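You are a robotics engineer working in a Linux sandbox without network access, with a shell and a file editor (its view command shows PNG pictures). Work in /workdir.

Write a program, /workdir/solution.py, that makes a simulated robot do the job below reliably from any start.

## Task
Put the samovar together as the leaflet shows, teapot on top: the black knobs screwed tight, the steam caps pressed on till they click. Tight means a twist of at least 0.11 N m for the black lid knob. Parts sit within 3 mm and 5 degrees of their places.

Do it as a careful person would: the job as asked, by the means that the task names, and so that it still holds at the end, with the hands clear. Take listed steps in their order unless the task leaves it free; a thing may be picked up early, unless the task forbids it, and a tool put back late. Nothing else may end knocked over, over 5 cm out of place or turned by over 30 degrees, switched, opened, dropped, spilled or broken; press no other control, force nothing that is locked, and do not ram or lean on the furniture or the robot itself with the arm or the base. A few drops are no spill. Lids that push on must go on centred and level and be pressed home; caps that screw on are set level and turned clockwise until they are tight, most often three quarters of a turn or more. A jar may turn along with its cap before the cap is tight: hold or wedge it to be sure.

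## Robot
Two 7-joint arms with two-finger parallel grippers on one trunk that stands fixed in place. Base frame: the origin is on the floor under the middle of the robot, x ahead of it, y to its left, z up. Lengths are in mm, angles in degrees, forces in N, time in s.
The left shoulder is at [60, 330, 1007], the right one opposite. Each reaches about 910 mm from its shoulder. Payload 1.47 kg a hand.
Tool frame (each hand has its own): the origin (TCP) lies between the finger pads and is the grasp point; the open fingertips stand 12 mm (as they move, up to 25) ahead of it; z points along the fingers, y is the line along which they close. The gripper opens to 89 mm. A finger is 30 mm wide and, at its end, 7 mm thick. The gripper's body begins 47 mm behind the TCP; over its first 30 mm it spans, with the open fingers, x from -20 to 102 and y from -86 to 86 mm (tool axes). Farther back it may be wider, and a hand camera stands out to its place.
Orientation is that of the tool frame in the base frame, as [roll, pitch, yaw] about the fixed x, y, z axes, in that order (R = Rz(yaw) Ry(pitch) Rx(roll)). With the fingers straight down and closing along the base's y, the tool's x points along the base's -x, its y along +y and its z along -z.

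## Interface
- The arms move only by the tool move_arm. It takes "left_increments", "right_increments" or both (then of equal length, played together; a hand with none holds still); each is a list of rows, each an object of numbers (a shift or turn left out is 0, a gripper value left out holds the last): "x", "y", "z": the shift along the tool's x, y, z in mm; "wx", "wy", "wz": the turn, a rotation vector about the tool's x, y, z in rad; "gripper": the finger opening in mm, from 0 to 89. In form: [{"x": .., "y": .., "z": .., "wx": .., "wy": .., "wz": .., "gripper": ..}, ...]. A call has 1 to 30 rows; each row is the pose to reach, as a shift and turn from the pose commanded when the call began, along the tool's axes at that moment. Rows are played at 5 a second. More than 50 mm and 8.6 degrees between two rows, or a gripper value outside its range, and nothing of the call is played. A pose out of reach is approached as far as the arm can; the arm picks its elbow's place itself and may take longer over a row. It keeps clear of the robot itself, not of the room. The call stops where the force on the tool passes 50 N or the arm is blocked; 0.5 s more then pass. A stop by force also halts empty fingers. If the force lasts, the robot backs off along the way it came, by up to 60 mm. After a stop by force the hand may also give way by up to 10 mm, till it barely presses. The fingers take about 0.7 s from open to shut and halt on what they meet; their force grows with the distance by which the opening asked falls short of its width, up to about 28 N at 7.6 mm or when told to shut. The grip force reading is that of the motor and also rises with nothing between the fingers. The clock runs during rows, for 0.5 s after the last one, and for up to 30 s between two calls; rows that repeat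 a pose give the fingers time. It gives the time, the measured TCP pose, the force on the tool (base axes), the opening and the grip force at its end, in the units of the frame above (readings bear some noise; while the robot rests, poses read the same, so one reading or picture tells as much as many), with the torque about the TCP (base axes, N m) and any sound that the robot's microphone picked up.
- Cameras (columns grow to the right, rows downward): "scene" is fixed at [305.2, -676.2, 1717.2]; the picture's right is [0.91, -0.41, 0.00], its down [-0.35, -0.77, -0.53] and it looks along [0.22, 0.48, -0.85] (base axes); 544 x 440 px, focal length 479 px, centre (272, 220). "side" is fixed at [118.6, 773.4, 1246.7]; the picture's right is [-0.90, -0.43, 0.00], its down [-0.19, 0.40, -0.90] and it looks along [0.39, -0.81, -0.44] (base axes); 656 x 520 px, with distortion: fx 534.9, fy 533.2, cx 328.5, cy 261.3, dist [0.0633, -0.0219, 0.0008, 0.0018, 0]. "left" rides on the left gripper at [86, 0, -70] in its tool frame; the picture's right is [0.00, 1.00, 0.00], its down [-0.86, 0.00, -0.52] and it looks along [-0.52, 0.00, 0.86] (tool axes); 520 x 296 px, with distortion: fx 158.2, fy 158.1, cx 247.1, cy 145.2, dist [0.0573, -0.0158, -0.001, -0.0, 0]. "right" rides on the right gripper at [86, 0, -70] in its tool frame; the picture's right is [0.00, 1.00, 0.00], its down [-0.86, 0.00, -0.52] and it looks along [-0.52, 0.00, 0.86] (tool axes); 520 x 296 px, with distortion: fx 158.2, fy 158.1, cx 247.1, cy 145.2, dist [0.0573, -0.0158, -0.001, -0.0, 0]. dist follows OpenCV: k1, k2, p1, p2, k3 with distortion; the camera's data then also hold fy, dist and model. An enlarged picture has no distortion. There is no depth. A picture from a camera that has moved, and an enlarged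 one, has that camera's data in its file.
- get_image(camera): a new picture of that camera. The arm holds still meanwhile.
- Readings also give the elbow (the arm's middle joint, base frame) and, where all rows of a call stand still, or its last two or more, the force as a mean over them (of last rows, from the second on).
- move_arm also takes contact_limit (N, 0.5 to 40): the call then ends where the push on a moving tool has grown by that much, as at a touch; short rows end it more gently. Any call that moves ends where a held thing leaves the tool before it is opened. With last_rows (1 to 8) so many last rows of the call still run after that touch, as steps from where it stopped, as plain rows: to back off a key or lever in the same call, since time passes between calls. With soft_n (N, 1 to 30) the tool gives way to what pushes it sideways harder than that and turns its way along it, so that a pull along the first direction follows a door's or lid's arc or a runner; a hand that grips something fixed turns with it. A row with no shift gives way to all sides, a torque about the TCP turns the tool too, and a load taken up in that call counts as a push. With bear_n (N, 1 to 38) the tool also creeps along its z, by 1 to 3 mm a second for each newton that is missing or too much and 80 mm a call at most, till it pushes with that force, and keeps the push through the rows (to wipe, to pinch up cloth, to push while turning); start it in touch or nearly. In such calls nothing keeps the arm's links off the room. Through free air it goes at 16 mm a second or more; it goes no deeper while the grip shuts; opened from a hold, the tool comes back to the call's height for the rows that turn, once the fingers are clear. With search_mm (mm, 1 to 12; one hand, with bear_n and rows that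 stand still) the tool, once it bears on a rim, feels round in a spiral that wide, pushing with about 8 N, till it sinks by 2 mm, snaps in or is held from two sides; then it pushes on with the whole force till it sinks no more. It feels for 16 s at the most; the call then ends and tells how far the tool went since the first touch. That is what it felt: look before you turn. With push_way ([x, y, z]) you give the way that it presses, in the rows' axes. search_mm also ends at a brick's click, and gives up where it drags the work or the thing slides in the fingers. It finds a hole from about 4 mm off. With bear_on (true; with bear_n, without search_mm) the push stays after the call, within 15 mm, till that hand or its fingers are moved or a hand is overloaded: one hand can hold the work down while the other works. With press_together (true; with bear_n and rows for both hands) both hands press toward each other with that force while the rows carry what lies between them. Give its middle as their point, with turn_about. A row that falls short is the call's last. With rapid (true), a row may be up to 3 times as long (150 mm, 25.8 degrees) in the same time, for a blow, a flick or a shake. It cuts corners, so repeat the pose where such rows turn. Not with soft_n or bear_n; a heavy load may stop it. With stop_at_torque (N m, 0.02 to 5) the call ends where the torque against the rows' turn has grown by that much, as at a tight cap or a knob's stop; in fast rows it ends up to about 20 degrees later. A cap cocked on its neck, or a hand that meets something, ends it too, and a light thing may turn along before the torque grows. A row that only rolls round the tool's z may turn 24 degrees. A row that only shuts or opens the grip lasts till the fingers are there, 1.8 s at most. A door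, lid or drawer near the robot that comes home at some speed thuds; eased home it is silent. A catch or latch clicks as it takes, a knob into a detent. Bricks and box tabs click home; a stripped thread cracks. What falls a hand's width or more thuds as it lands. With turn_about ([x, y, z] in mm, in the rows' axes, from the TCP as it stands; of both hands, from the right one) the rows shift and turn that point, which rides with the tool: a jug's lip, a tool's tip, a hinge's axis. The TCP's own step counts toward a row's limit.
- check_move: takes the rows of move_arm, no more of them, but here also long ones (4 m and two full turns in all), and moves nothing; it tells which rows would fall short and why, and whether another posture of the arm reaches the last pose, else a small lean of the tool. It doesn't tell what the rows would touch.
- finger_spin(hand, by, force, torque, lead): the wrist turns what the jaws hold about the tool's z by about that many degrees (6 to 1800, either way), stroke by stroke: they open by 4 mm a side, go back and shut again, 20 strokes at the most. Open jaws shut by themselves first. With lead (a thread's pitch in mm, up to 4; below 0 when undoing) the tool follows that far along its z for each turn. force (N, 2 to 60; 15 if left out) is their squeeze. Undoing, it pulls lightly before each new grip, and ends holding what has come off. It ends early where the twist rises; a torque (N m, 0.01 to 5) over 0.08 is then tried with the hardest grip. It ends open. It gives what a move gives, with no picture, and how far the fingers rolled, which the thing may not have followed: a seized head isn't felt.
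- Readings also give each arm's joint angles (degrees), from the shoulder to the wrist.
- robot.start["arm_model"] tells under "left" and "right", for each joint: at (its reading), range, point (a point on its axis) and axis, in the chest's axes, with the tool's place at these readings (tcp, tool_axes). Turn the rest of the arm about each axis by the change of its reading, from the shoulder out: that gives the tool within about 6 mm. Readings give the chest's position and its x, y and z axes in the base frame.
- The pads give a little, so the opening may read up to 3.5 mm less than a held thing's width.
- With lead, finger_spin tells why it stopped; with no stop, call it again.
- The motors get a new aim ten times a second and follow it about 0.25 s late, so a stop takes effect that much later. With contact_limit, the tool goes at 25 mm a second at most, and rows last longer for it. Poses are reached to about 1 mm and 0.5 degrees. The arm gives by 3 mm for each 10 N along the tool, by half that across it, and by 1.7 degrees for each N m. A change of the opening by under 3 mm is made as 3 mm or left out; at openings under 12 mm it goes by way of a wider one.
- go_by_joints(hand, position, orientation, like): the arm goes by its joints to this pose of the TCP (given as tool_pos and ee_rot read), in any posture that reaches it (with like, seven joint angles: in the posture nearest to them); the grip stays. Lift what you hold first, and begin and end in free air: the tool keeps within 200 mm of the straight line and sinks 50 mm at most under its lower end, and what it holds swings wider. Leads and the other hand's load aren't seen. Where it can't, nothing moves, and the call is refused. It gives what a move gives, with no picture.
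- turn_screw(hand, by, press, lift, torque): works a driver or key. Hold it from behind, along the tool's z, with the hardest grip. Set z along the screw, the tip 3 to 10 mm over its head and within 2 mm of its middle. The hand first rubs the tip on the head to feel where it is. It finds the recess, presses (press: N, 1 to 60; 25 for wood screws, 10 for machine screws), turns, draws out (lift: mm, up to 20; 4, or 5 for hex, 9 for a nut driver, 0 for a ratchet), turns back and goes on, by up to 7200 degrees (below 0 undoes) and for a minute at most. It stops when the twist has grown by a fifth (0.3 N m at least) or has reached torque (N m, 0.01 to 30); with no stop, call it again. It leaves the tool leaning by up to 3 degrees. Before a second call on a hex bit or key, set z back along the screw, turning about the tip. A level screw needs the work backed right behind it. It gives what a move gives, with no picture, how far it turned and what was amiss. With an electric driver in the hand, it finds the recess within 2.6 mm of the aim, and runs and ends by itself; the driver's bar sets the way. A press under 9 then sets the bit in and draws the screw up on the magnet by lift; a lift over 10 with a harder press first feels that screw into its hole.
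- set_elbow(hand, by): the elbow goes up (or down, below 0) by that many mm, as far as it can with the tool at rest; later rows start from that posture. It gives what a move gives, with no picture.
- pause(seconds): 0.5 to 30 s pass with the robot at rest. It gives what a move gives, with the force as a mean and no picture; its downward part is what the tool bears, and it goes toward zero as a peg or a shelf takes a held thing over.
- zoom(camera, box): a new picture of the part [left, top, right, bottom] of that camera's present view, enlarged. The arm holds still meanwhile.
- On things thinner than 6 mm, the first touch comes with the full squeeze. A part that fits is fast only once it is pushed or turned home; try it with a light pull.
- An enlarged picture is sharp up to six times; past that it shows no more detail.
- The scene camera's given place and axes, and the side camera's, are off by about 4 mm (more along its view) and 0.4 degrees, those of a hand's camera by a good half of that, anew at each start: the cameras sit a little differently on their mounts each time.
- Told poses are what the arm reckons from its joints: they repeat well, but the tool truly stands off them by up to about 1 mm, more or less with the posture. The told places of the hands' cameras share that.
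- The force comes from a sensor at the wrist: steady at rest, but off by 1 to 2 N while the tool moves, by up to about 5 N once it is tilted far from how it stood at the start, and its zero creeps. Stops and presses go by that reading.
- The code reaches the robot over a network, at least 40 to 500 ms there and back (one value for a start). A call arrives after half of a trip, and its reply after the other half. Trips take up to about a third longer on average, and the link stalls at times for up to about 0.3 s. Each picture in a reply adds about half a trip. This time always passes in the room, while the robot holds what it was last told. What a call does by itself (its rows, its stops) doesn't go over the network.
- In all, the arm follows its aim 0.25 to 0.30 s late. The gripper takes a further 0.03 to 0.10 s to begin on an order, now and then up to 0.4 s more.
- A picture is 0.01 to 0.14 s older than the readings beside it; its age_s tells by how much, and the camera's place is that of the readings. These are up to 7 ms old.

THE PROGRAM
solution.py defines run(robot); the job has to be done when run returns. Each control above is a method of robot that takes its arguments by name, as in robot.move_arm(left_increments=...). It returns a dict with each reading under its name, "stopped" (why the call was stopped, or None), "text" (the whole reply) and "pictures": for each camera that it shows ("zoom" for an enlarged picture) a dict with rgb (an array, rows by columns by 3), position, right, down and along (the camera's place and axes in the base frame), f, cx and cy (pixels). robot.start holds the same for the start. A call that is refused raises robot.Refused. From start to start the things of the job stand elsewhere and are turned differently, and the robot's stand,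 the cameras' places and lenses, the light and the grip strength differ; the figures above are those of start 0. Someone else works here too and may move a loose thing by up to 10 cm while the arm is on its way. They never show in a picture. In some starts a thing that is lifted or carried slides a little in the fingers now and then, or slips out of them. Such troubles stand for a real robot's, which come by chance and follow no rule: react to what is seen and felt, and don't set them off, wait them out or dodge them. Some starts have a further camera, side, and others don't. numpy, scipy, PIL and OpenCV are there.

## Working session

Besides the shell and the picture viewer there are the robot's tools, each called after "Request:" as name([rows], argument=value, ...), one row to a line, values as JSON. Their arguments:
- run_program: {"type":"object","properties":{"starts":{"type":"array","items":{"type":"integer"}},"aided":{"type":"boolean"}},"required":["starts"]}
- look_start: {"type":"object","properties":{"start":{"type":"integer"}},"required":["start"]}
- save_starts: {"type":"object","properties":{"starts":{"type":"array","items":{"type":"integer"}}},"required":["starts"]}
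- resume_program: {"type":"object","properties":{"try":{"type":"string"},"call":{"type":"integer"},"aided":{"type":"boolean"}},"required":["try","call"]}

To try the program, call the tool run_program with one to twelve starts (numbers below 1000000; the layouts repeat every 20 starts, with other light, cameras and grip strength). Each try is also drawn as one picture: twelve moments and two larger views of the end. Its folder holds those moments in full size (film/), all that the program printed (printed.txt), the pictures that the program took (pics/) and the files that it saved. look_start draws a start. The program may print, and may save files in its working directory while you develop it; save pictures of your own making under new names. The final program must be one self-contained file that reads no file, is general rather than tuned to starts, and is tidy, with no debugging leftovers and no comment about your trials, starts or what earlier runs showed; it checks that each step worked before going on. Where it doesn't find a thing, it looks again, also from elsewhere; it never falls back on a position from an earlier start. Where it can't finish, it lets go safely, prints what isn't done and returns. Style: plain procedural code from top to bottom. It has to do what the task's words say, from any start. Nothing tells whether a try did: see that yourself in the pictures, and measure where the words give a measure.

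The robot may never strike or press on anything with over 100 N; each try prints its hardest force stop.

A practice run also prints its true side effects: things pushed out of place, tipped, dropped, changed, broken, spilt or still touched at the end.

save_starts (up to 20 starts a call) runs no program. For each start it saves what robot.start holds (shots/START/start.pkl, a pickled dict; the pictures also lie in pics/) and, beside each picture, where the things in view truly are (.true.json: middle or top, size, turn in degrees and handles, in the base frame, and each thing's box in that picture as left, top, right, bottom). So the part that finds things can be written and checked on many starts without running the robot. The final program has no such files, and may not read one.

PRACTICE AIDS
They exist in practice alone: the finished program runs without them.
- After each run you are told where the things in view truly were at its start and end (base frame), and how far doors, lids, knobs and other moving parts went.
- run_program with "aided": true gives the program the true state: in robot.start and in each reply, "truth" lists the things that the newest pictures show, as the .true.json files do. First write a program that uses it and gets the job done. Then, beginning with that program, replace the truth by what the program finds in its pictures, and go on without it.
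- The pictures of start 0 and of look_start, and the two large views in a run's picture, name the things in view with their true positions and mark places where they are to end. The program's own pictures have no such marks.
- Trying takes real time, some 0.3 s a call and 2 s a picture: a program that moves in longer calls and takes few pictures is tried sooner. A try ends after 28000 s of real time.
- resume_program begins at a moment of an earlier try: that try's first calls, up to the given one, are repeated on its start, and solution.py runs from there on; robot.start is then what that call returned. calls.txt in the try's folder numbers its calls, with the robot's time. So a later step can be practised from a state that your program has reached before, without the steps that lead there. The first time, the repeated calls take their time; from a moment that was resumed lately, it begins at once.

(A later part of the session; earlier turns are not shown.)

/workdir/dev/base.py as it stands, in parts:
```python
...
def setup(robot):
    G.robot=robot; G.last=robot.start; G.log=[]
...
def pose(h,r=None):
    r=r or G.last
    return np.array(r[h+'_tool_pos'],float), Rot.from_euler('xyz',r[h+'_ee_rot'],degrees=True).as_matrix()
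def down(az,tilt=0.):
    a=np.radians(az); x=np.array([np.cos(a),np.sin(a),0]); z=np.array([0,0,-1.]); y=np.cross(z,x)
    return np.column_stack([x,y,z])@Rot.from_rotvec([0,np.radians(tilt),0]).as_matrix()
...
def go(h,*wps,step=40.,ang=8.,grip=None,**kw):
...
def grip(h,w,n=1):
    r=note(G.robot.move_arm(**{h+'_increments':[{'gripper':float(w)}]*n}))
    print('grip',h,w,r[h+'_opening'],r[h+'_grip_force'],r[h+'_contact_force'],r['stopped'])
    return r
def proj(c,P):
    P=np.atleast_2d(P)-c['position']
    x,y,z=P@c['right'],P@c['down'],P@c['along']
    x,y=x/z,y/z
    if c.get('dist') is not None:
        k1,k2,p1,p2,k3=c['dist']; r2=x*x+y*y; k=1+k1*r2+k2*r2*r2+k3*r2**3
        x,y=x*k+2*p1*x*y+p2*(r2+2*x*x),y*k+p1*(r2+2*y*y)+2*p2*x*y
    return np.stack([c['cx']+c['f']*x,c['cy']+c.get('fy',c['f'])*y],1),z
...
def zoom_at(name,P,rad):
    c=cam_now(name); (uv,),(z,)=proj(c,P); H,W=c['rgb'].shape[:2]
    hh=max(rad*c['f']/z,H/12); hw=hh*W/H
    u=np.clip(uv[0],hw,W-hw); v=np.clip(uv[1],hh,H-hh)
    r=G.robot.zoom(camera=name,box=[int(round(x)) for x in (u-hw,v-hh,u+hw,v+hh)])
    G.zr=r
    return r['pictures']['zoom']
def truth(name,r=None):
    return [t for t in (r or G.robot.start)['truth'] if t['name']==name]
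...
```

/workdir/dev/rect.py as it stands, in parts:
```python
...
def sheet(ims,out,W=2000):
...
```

View /workdir/pics/m.png

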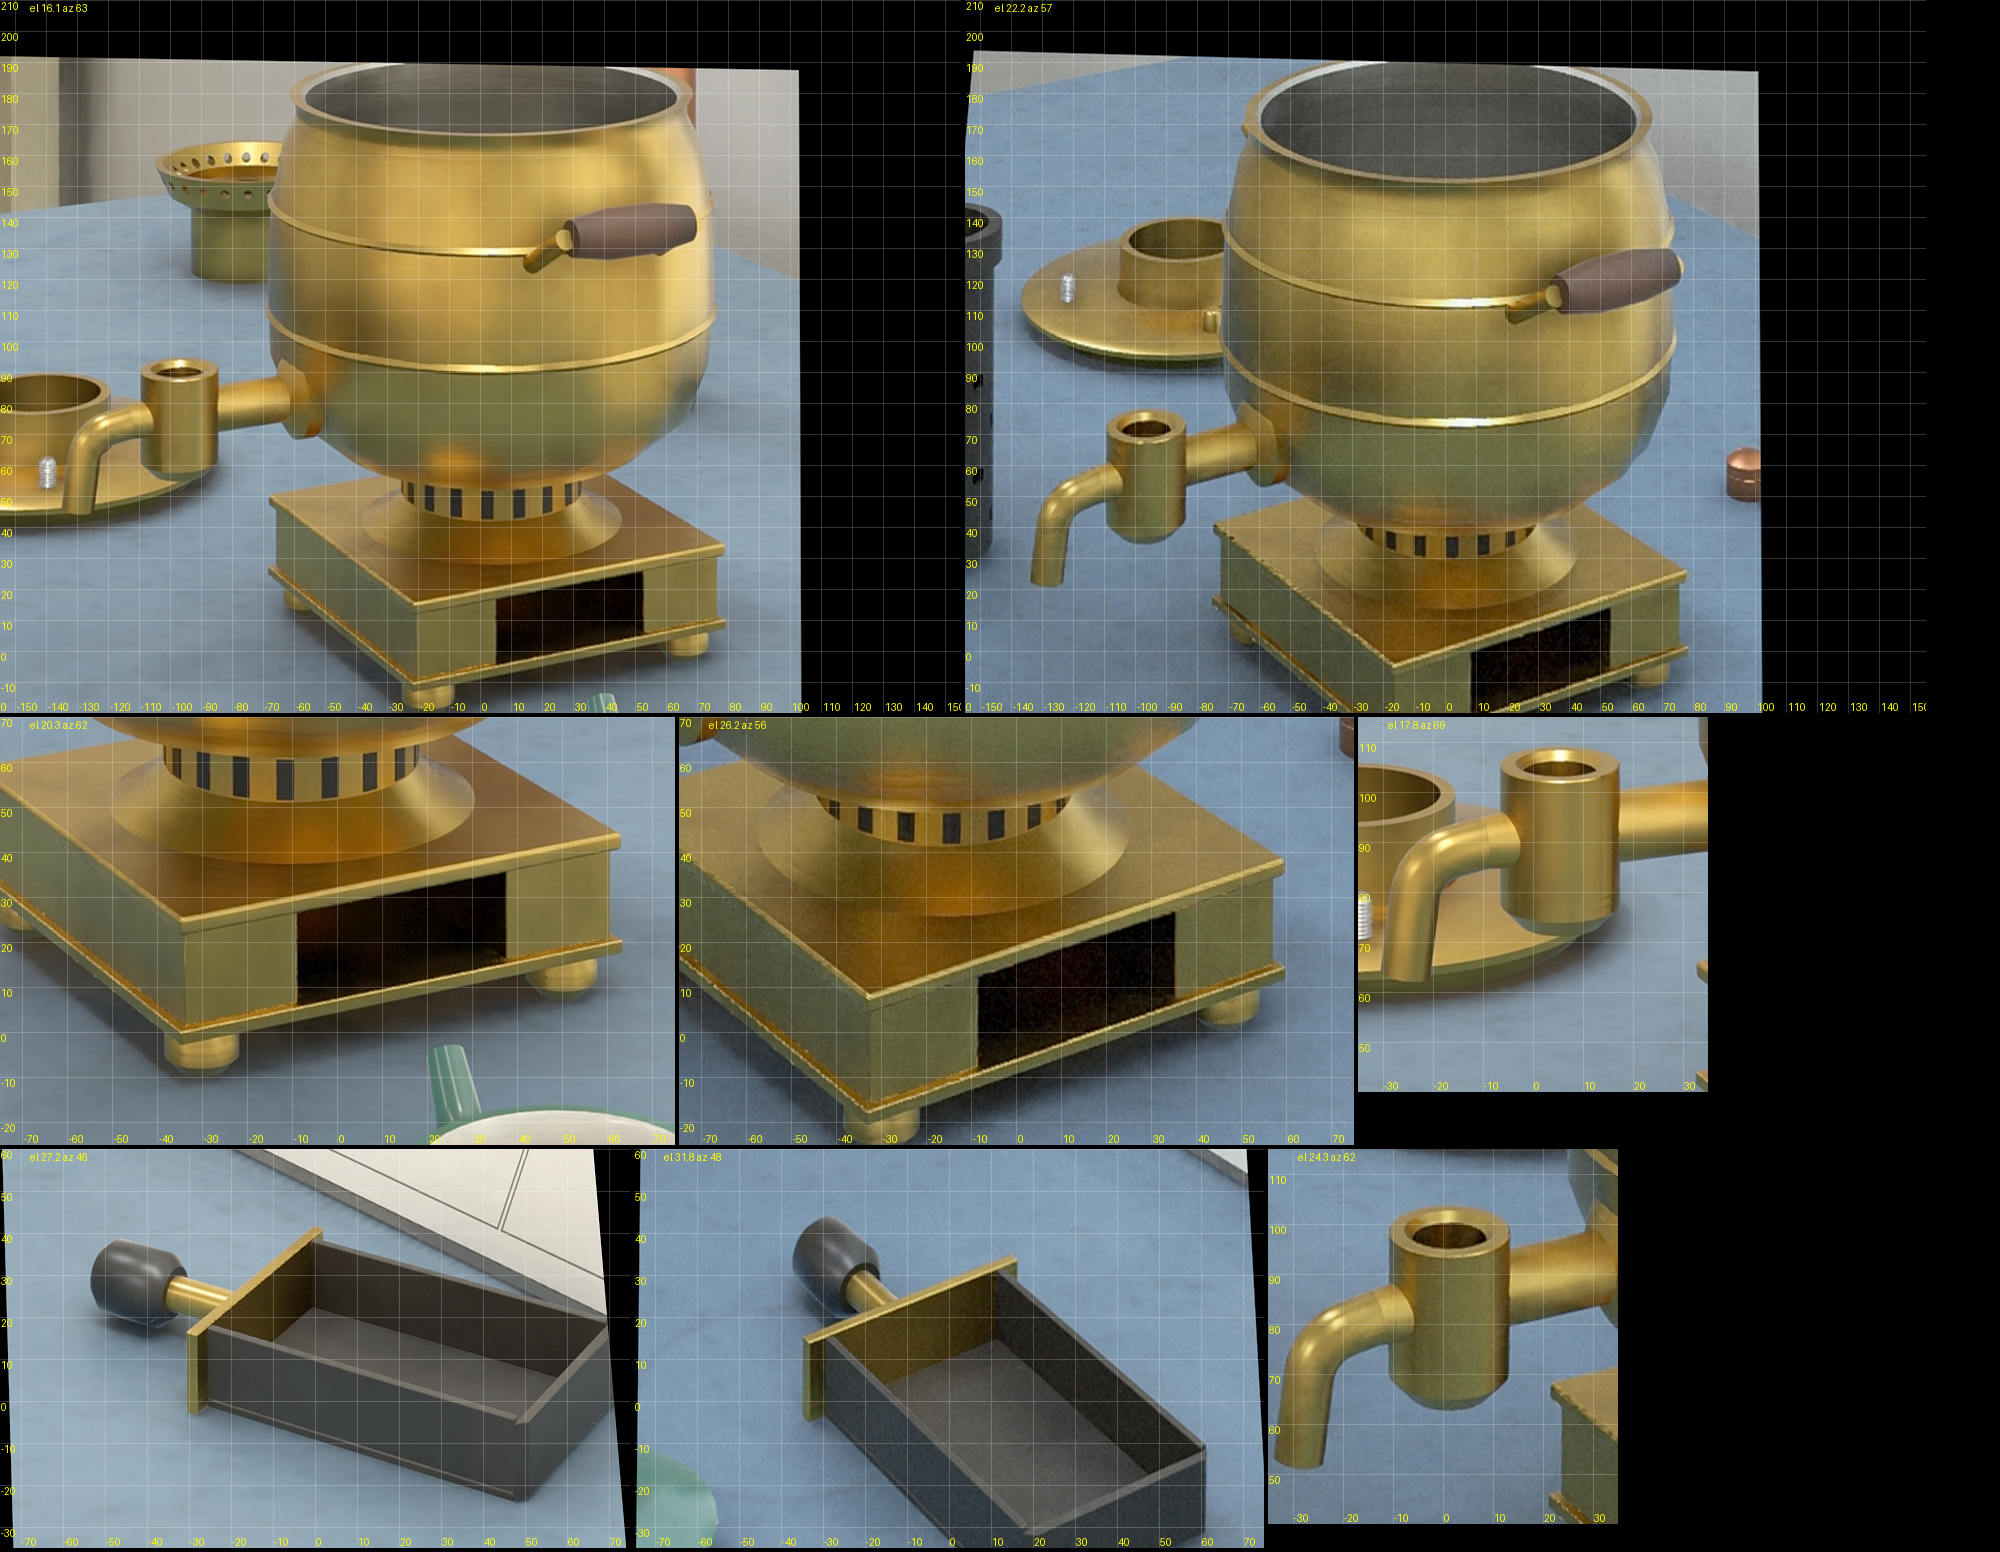

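```bash
cd /workdir; cat > dev/e4.py <<'EOF'
SH={'left':np.array([60,330,1007.]),'right':np.array([60,-330,1007.])}
def wrist(h,p,R):
    z=R[:,2]; F=p-247*z; v=F-SH[h]; u=v-(v@z)*z; u/=np.linalg.norm(u)
    return np.linalg.norm(F-76*u-SH[h]), np.degrees(np.arctan2(np.cross(u,R[:,0])@-z,u@R[:,0]))
def polar(h,p,R):
    v=p-SH[h]; th=np.degrees(np.arctan2(v[1],v[0])); az=np.degrees(np.arctan2(R[1,1],R[0,1]))+90
    return np.array([np.hypot(v[0],v[1]),th,p[2],(az-th+180)%360-180,np.degrees(np.arcsin(R[2,0]))])
def unpolar(h,q):
    return np.array([SH[h][0]+q[0]*np.cos(np.radians(q[1])),SH[h][1]+q[0]*np.sin(np.radians(q[1])),q[2]]),down(q[3]+q[1],q[4])
def travel(h,p,R,z):
    a=polar(h,*pose(h)); b=polar(h,p,R); a2=a.copy(); b2=b.copy(); a2[2]=max(a[2],z); b2[2]=max(b[2],z)
    w=[unpolar(h,a2+(b2-a2)*t) for t in np.linspace(0,1,7)]+[(p,R),(p,R)]
    return go(h,*w)
def vpose(P,az,off,dist,tilt=0):
    R=down(az,tilt); a=np.radians(az); o=np.radians(off)
    cam=np.array(P)+dist*np.array([np.sin(o)*np.cos(a),np.sin(o)*np.sin(a),np.cos(o)])
    return cam-R@[86,0,-70],R
def run(robot):
    setup(robot); out=[]
    B=np.array(truth('brass samovar boiler')[0]['centre'])+[37,0,0]
    r=robot.check_move(left_increments=[dict(x=-300),dict(x=-600,wz=1.),dict(x=-100,wz=2.),dict(x=150,y=200,z=300,wz=2.)]); print({k:v for k,v in r.items() if k not in('truth',)})
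    r=robot.check_move(left_increments=[dict(x=-30),dict(x=-60,wz=-1.)]); print({k:v for k,v in r.items() if k not in('truth',)})
    def shot(h,n,P,az,off,dist,rad,z,tilt=0):
        p,R=vpose(P,az,off,dist,tilt); d,j=wrist(h,p,R)
        if not 200<d<625 or abs(j)>165: print('skip',n,az,d,j); return
        r=travel(h,p,R,z); print('   pred',d,j)
        c=zoom_at(h,P,rad); out.append((n,h,np.array(P),c,pose(h)))
    for h,o,s in (('left','right',-1),('right','left',1)):
        travel(o,np.array([250,s*480,1100.]),down(s*130),1000)
        for az in (0,60,120,180,240,300):
            for off,dist in (((5,200),) if az%120 else ((30,190),)):
                shot(h,'brass samovar boiler',[B[0],B[1],905],az,off,dist,80,980)
        for az in (130,230): shot(h,'tap',[B[0]-110,B[1],835],az,25,170,35,980)
        if h=='right':
            shot(h,'slot',[B[0],B[1]-54,762],270,55,220,45,980,-15)
            shot(h,'slot',[B[0],B[1]-54,762],240,55,220,45,980,-15)
        seen=set()
        for t in robot.start['truth']:
            if (t['centre'][1]>B[1])!=(h=='left') or 'boiler' in t['name'] or 'leaf' in t['name'] or t['name'] in seen: continue
            seen.add(t['name'])
            P=np.array(t['centre']); rad=max(t['size'])*.6; v=P-SH[h]; th=np.degrees(np.arctan2(v[1],v[0]))
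            for da,off in ((-140,40),(0,8),(120,40)):
                dist=max(170,rad*2.6) if t['size'][2]<100 else 260
                if t['name']=='brass teapot crown' or P[0]>560: dist=max(dist,230)
                shot(h,t['name'],P,th+da,off,dist,rad,960)
    go('right',([400,-350,1000],pose('right')[1]))
    travel('right',np.array([400,-200,950.]),down(90+0),1000)
    for az,g in ((90,89),(0,89),(0,30)):
        travel('left',np.array([330,170,950.]),down(az),1000); grip('left',g)
        for cam in ('scene','side'): out.append(('gripper',cam,pose('left')[0],zoom_at(cam,pose('left')[0]+[0,0,80],130),pose('left')))
    pickle.dump((robot.start,out),open('views.pkl','wb'))
EOF
cat dev/base.py dev/e4.py > solution.py
```

```text
(no output)
```

Request:
run_program(starts=[2], aided=true)

```text
start 2: the program ran to its end; ended at 351 s after 152 calls; force stops 0; side effects: none; picture: runs/007_start2/film.png
truly, at the start (base frame, mm): ash pan middle [510.0, -173.0, 749.0], turned -81.0 degrees; samovar tap plug middle [444.0, -397.0, 769.0], turned -26.0 degrees; copper fire tube middle [313.0, 331.0, 812.0], turned -76.0 degrees; charcoal basket middle [681.0, 127.0, 796.0], turned 132.0 degrees; brass samovar lid middle [507.0, 252.0, 755.0], turned 17.0 degrees; brass teapot crown middle [488.0, 516.0, 765.0], turned -90.0 degrees; green teapot middle [337.0, -267.0, 771.0], turned 0.0 degrees; tea strainer middle [500.0, -328.0, 762.0], turned -82.0 degrees; green teapot lid middle [282.0, -32.0, 755.0], turned -87.0 degrees; black lid knob middle [283.0, 188.0, 753.0], turned -175.0 degrees; black lid knob middle [356.0, 434.0, 753.0], turned 7.0 degrees; copper steam cap middle [395.0, 234.0, 748.0], turned 43.0 degrees;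 copper steam cap middle [664.0, 315.0, 748.0], turned 50.0 degrees; brass samovar boiler middle [458.0, 40.0, 827.0], turned -90.0 degrees; samovar leaflet middle [694.0, -290.0, 873.0], turned -90.0 degrees
truly, at the end (base frame, mm): ash pan middle [510.0, -173.0, 749.0], turned -81.0 degrees; samovar tap plug middle [444.0, -397.0, 769.0], turned -26.0 degrees; copper fire tube middle [313.0, 331.0, 812.0], turned -76.0 degrees; charcoal basket middle [681.0, 127.0, 796.0], turned 132.0 degrees; brass samovar lid middle [507.0, 252.0, 755.0], turned 17.0 degrees; brass teapot crown middle [488.0, 516.0, 765.0], turned -90.0 degrees; green teapot middle [337.0, -267.0, 771.0], turned 0.0 degrees; tea strainer middle [500.0, -328.0, 762.0], turned -82.0 degrees; green teapot lid middle [282.0, -32.0, 755.0], turned -87.0 degrees; black lid knob middle [283.0, 188.0, 753.0], turned -175.0 degrees; black lid knob middle [356.0, 434.0, 753.0], turned 7.0 degrees; copper steam cap middle [395.0, 234.0, 748.0], turned 43.0 degrees; copper steam cap middle [664.0, 315.0, 748.0], turned 50.0 degrees; brass samovar boiler middle [458.0, 40.0, 827.0], turned -90.0 degrees; samovar leaflet middle [694.0, -290.0, 873.0], turned -90.0 degrees
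go right t 274.8 [ 283. -279.  919.] err [0.01 0.28 0.18] [ 0.14 -0.17  0.19] F [0.3, 0.2, 0.0] open 88.8 j [34.4, -53.3, -20.1, 163.9, -17.2, 68.4, 15.5]
   pred 220.31055879410047 0.0
go right t 281.2 [ 300.1 -226.6  869.9] err [ 0.74 -0.23  0.4 ] [ 0.21 -0.08 -0.21] F [0.3, 0.2, 0.1] open 88.8 j [71.6, -51.7, -49.9, 162.5, -41.9, 63.8, -75.9]
   pred 214.8295024309109 109.40285125004418
go right t 292.2 [ 482.7 -343.1  822.2] err [ 0.46 -0.06 -0.03] [-0.15 -0.13 -0.16] F [0.0, 0.4, -0.2] open 88.8 j [17.7, 5.2, -19.3, 137.9, 2.6, 37.2, 136.3]
   pred 351.9849705835649 -137.97052245246397
go right t 299.0 [ 438.  -327.5  860.7] err [0.34 0.78 0.35] [-0.1  -0.1  -0.06] F [0.1, 0.3, 0.0] open 88.8 j [38.5, -10.2, -38.2, 144.8, -9.3, 43.5, 7.3]
   pred 317.9156902676636 4.472655020808071e-16
go right t 305.7 [ 488.3 -308.4  822.4] err [ 0.03 -0.5   0.17] [-0.21 -0.24  0.34] F [0.2, 0.3, -0.1] open 88.8 j [65.7, 12.8, -62.5, 136.2, 17.8, 39.0, -130.7]
   pred 358.2867729846662 117.30607499119343
go right t 315.1 [282.8 -54.9 815.3] err [-0.55  0.33  0.07] [-0.09 -0.21 -0.11] F [-0.1, -0.1, 0.2] open 88.8 j [49.1, -5.7, 2.0, 152.0, 0.1, 33.7, 137.8]
   pred 283.52024051698334 -137.57854895026628
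go right t 321.9 [244.1 -82.6 852.9] err [-0.66 -0.61 -0.45] [ 0.04  0.22 -0.12] F [0.4, 0.5, -0.1] open 88.8 j [78.0, -23.1, -26.2, 158.1, -14.2, 43.9, 10.9]
   pred 251.2454179223409 0.0
go right t 328.8 [259.7 -29.3 815.3] err [ 0.82 -0.01  0.07] [0.11 0.09 0.18] F [0.2, 0.2, -0.1] open 88.8 j [119.1, -9.8, -64.3, 150.2, -15.3, 35.0, -105.8]
   pred 289.83917634119916 116.79514208868947
go right t 331.8 [ 399.6 -350.3  999.7] err [-0.4 -0.3 -0.3] [ 0.1  -0.01 -0.  ] F [0.1, 0.3, 0.2] open 88.8 j [71.6, -55.6, -53.4, 133.3, -41.2, 88.2, -137.6]
go right t 335.7 [ 399.7 -199.7  950. ] err [-0.3  0.3  0. ] [ 0.  -0.3  0.1] F [0.1, 0.4, 0.1] open 88.8 j [68.2, -27.1, -42.7, 138.8, -20.5, 63.1, -51.8]
go left t 339.6 [330.7 170.7 949.5] err [ 0.7  0.7 -0.5] [ 0.3 -0.1  0.2] F [0.4, 0.1, 0.4] open 88.8 j [-48.2, -70.4, 56.8, 142.6, 51.9, 92.5, 72.6]
grip left 89 88.8 0.0 [0.4, 0.1, 0.4] None
go left t 345.1 [330.1 169.6 949.6] err [ 0.1 -0.4 -0.4] [-0.1  0.3 -0.1] F [0.2, 0.0, 0.0] open 88.8 j [-31.0, -50.3, 50.6, 144.8, 37.9, 76.3, -3.9]
grip left 89 88.8 0.1 [0.2, 0.0, 0.0] None
go left t 349.3 [329.3 170.4 949.7] err [-0.7  0.4 -0.3] [ 0.1 -0.1 -0.1] F [0.3, 0.1, 0.3] open 88.8 j [-30.8, -51.0, 50.6, 145.1, 38.0, 76.3, -3.9]
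grip left 30 29.7 0.2 [0.3, 0.0, 0.4] None
```

```bash
cd /workdir; d=$(ls -d runs/* | tail -1); cut -c1-900 $d/printed.txt | head -4; grep -E "skip|STOP" $d/printed.txt; sed -n 5,20p $d/printed.txt
```

```text
{'stopped': None, 'text': 'left hand would fall short: row 2, 3, 4 (row 2: joint 7 at its end (1 is at the shoulder); short by 277.0 mm and 53.0 degrees; another posture of the arm reaches the last pose)', 'left hand would fall short': 'row 2, 3, 4 (row 2: joint 7 at its end (1 is at the shoulder); short by 277.0 mm and 53.0 degrees; another posture of the arm reaches the last pose)', 'pictures': {}}
{'stopped': None, 'text': 'every row is in reach', 'every row is in reach': '', 'pictures': {}}
go right t 11.3 [ 249.7 -480.5 1100.5] err [-0.3 -0.5  0.5] [-0.08  0.06  0.1 ] F [0.0, -0.1, 0.1] open 88.8 j [-20.4, -46.5, -10.3, 131.9, -7.6, 94.1, 101.8]
go left t 18.1 [503.5  40.  999.1] err [-0.5   0.   -0.44] [ 0.   0.1 -0.3] F [-0.3, 0.1, 0.1] open 88.8 j [37.6, 10.6, -4.8, 98.6, 1.0, 70.9, 32.3]
skip tap 130 406.043488521246 172.00185210141044
skip black lid knob -172.48781421655366 179.09022785343274 -136.52757759011743
skip black lid knob -32.48781421655365 155.65393195770457 -3.1805546814635168e-15
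skip black lid knob 87.51218578344634 185.3457148433798 115.44029037745597
skip tap 230 459.0613129662145 -178.74081692333394
   pred 513.6005814591709 33.150688046422374
go left t 21.9 [ 461.   -18.9 1034.7] err [0.28 0.48 0.46] [ 0.11 -0.41  0.1 ] F [0.2, 0.1, 0.1] open 88.8 j [45.7, 10.2, -5.0, 93.4, 0.6, 76.2, 100.7]
   pred 531.8032882567401 101.08504804025286
go left t 25.8 [490.3  47.6 999.5] err [-0.2  -0.19 -0.04] [-0.05  0.09  0.2 ] F [0.0, -0.1, 0.2] open 88.8 j [43.7, 7.7, -11.1, 102.4, 1.7, 70.1, 152.2]
   pred 499.8856471506194 153.24605352810977
go left t 37.1 [ 563.1   39.6 1033.8] err [-0.47 -0.4  -0.44] [0.2 0.1 0.3] F [-0.1, 0.0, 0.1] open 88.8 j [22.0, 21.4, 10.4, 78.3, -4.0, 80.7, -147.3]
   pred 574.7493467183732 -150.06281284006326
go left t 41.0 [ 490.5   32.2 1000.5] err [-0.   -0.01  0.96] [-0.05 -0.09 -0.1 ] F [0.4, 0.2, 0.4] open 88.8 j [28.0, 9.2, 7.3, 100.3, -1.2, 70.5, -84.6]
   pred 507.54632362883405 -85.32682585947276
go left t 45.0 [ 461.   100.2 1033.4] err [ 0.28  0.82 -0.84] [-0.14  0.04 -0.  ] F [0.0, -0.1, 0.1] open 88.8 j [25.6, -3.3, 4.0, 109.7, 0.4, 73.6, -30.4]
   pred 473.7772824974293 -30.078948071800856
skip tap 130 406.043488521246 172.00185210141044
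go left t 49.1 [396.   48.8 924.7] err [ 1.9  -2.04  5.63] [-0.41 -0.96  0.1 ] F [1.7, -0.8, 7.7] open 89.6 j [32.2, -3.9, 7.7, 128.8, 0.3, 54.1, -90.2]
   pred 393.00576410516624 -90.11949149981042
go left t 53.0 [249.7 280.8 940.3] err [-1.36  2.19 -0.87] [ 0.24  1.12 -0.13] F [-0.3, -0.3, -0.1] open 88.8 j [25.4, -60.3, -9.1, 164.2, -7.9, 77.0, -117.1]
   pred 218.3371422705605 -124.71857708261511
```

```bash
cd /workdir; cat > t_r.py <<'EOF'
from dev.rect import *
st,V=pickle.load(open('runs/007_start2/views.pkl','rb'))
for n,h,P,c,(p,R) in V[:14:2]:
    print(n,h,R.T@(c['position']-p),R.T@c['along']*100)
def plane(c,o,e1,e2,r1,r2,ppm):
    U,Z=np.meshgrid(np.arange(*r1,1/ppm),np.arange(*r2,1/ppm)); X=o+U.reshape(-1,1)*e1+Z.reshape(-1,1)*e2
    uv,_=proj(c,X); uv=uv.reshape(*U.shape,2).astype(np.float32)-.5
    im=cv2.remap(c['rgb'],uv[...,0],uv[...,1],cv2.INTER_CUBIC); im=(255*(im/255.)**.6).astype(np.uint8)
    I=Image.fromarray(im); D=ImageDraw.Draw(I,'RGBA')
    for a in range(r1[0],r1[1],20): x=(a-r1[0])*ppm; D.line([x,0,x,I.height],fill=(255,0,0,60)); D.text((x+1,I.height-12),str(a),fill=(255,255,0))
    for a in range(r2[0],r2[1],20): y=(a-r2[0])*ppm; D.line([0,y,I.width,y],fill=(255,0,0,60)); D.text((1,y),str(a),fill=(255,0,0))
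    return I
ims=[]
g=[v for v in V if v[0]=='gripper']
for k in (3,5):
    n,h,P,c,(p,R)=g[k]; ims.append(plane(c,p,R[:,0],R[:,2],(-100,120),(-220,40),2.4))
n,h,P,c,(p,R)=g[1]; ims.append(plane(c,p,R[:,1],R[:,2],(-100,100),(-220,40),2.4))
sheet(ims,'pics/m.png',1560)
EOF
python3 t_r.py
```

```text
brass samovar boiler left [ 85.37  -0.75 -70.45] [-51.56   0.    85.68]
brass samovar boiler left [ 86.24   0.2  -70.4 ] [-51.64   0.06  85.64]
brass samovar boiler left [ 85.11   0.94 -70.3 ] [-51.76  -0.    85.57]
tap left [ 85.18   1.15 -70.68] [-51.71  -0.02  85.6 ]
copper fire tube left [ 85.26  -0.85 -70.6 ] [-51.62  -0.03  85.64]
charcoal basket left [ 85.66   1.28 -70.2 ] [-51.76   0.04  85.56]
charcoal basket left [ 86.71  -0.04 -70.35] [-51.61   0.19  85.65]
```

View /workdir/pics/m.png

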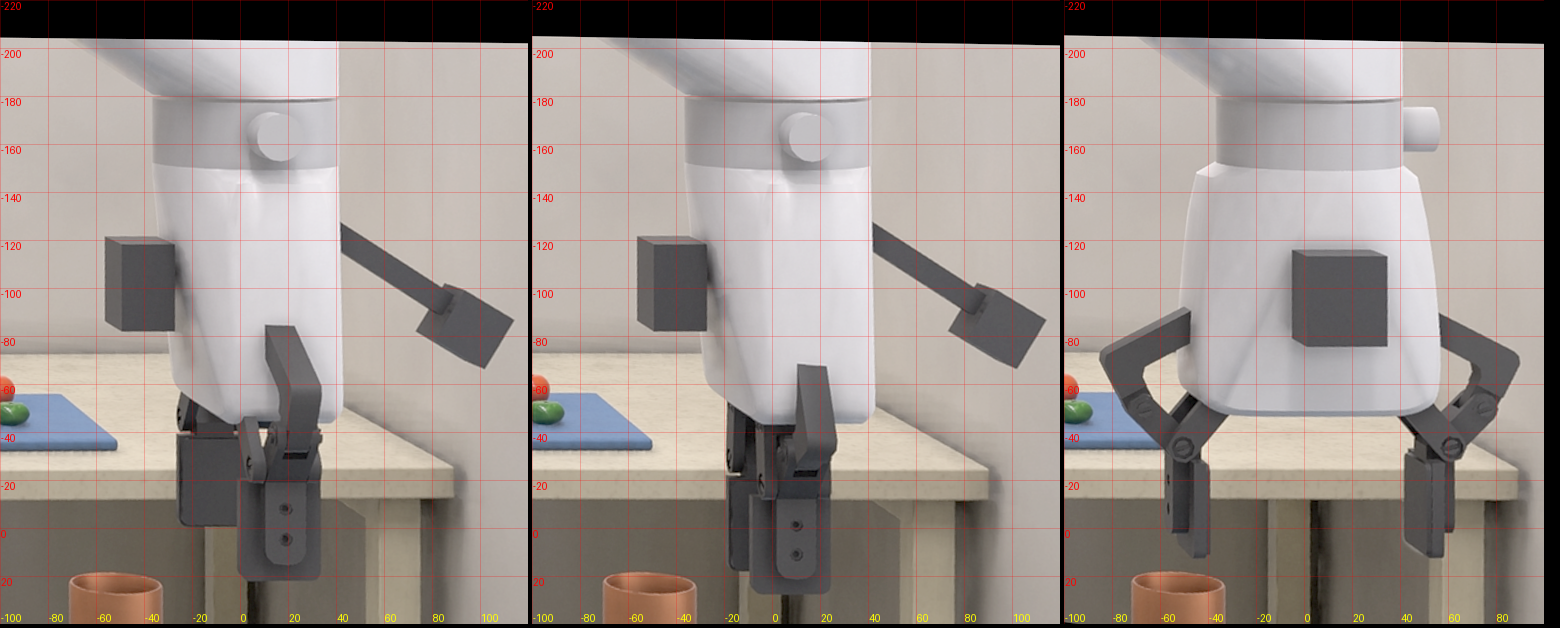

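```bash
cd /workdir; cat > t_r.py <<'EOF'
from dev.rect import *
st,V=pickle.load(open('runs/007_start2/views.pkl','rb'))
for hand in ('left','right'):
    W=[v for v in V if v[1]==hand]
    A=np.vstack([np.hstack([R,np.eye(3)]) for n,h,P,c,(p,R) in W]); b=np.concatenate([c['position']-p for n,h,P,c,(p,R) in W])
    A=np.vstack([A,[[0,0,0,0,0,1]]]); b=np.r_[b,0]
    x=np.linalg.lstsq(A,b,rcond=None)[0]; print(hand,x,(A@x-b)[:-1].reshape(-1,3).std(0))
    for n,h,P,c,(p,R) in W[:12]:
        C=np.column_stack([c['right'],c['down'],c['along']]); s,k=.5168,.8561
        N=np.array([[0,1,0],[-k,0,-s],[-s,0,k]]).T
        print('  ',p,c['position']-p-R@[85.7,0,-70.4],np.degrees(Rot.from_matrix(C@(R@N).T).as_rotvec()),c['age_s'])
EOF
python3 t_r.py
```

```text
left [ 85.62   0.04 -70.52  -0.28   0.85  -0.01] [0.17 0.18 0.19]
   [503.5  40.  999.1] [-0.32  0.75  0.05] [ 0.07 -0.08  0.11] 0.104
   [ 461.   -18.9 1034.7] [-0.32  0.74  0.05] [0.02 0.02 0.02] 0.103
   [490.3  47.6 999.5] [-0.1   0.57  0.  ] [ 0.05 -0.03 -0.01] 0.113
   [ 563.1   39.6 1033.8] [-0.33  1.19  0.35] [ 0.02 -0.1   0.05] 0.089
   [ 490.5   32.2 1000.5] [-0.51  0.98 -0.1 ] [ 0.03 -0.04  0.04] 0.095
   [ 461.   100.2 1033.4] [-0.29  0.85  0.05] [ 0.08 -0.04  0.11] 0.084
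   [396.   48.8 924.7] [-0.55  1.14  0.26] [-0.01 -0.04  0.03] 0.103
   [249.7 280.8 940.3] [-0.22  0.79 -0.13] [ 0.09 -0.11  0.02] 0.089
   [263.2 330.8 999.5] [-0.44  0.85  0.2 ] [ 0.04 -0.04  0.03] 0.095
   [271.9 400.7 941.5] [0.02 0.84 0.25] [0.04 0.   0.09] 0.084
   [606.2  97.  924.9] [-0.44  1.2  -0.2 ] [ 0.01 -0.05  0.06] 0.101
   [633.1 142.7 983.5] [-0.2   0.93  0.15] [ 0.08 -0.01  0.11] 0.097
right [ 85.68  -0.01 -71.02   0.     1.21   0.1 ] [0.16 0.18 0.17]
   [ 503.7   39.7 1000.2] [-0.15  0.92  0.7 ] [ 0.07 -0.04  0.08] 0.114
   [ 460.9  -19.7 1034.5] [-0.33  1.41  0.35] [-0.02 -0.01  0.07] 0.087
   [490.4  48.1 998.9] [0.08 1.33 0.8 ] [ 0.03 -0.03  0.09] 0.103
   [ 563.1   40.1 1033.7] [-0.12  1.3   0.55] [ 0.06 -0.06  0.07] 0.109
   [491.1  32.7 999.8] [0.23 1.21 0.85] [ 0.05 -0.07  0.06] 0.108
   [ 460.6   99.2 1034.1] [0.27 1.35 0.55] [0.04 0.   0.04] 0.094
   [396.7  31.6 924.6] [0.1  1.32 0.66] [ 0.06 -0.07  0.08] 0.109
   [495.2 -92.9 843.1] [0.05 1.26 0.43] [ 0.06 -0.08  0.08] 0.114
   [455.7 -83.1 841.9] [-0.13  1.34  0.93] [ 0.04 -0.08  0.07] 0.113
   [ 487.9 -208.7  832.8] [0.09 1.08 0.85] [ 0.06 -0.08  0.1 ] 0.09
   [ 454.4 -192.3  877. ] [0.11 1.27 0.7 ] [0.03 0.01 0.05] 0.106
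   [ 477.6 -145.2  831.9] [-0.02  1.31  0.55] [ 0.05 -0.12  0.06] 0.115
```

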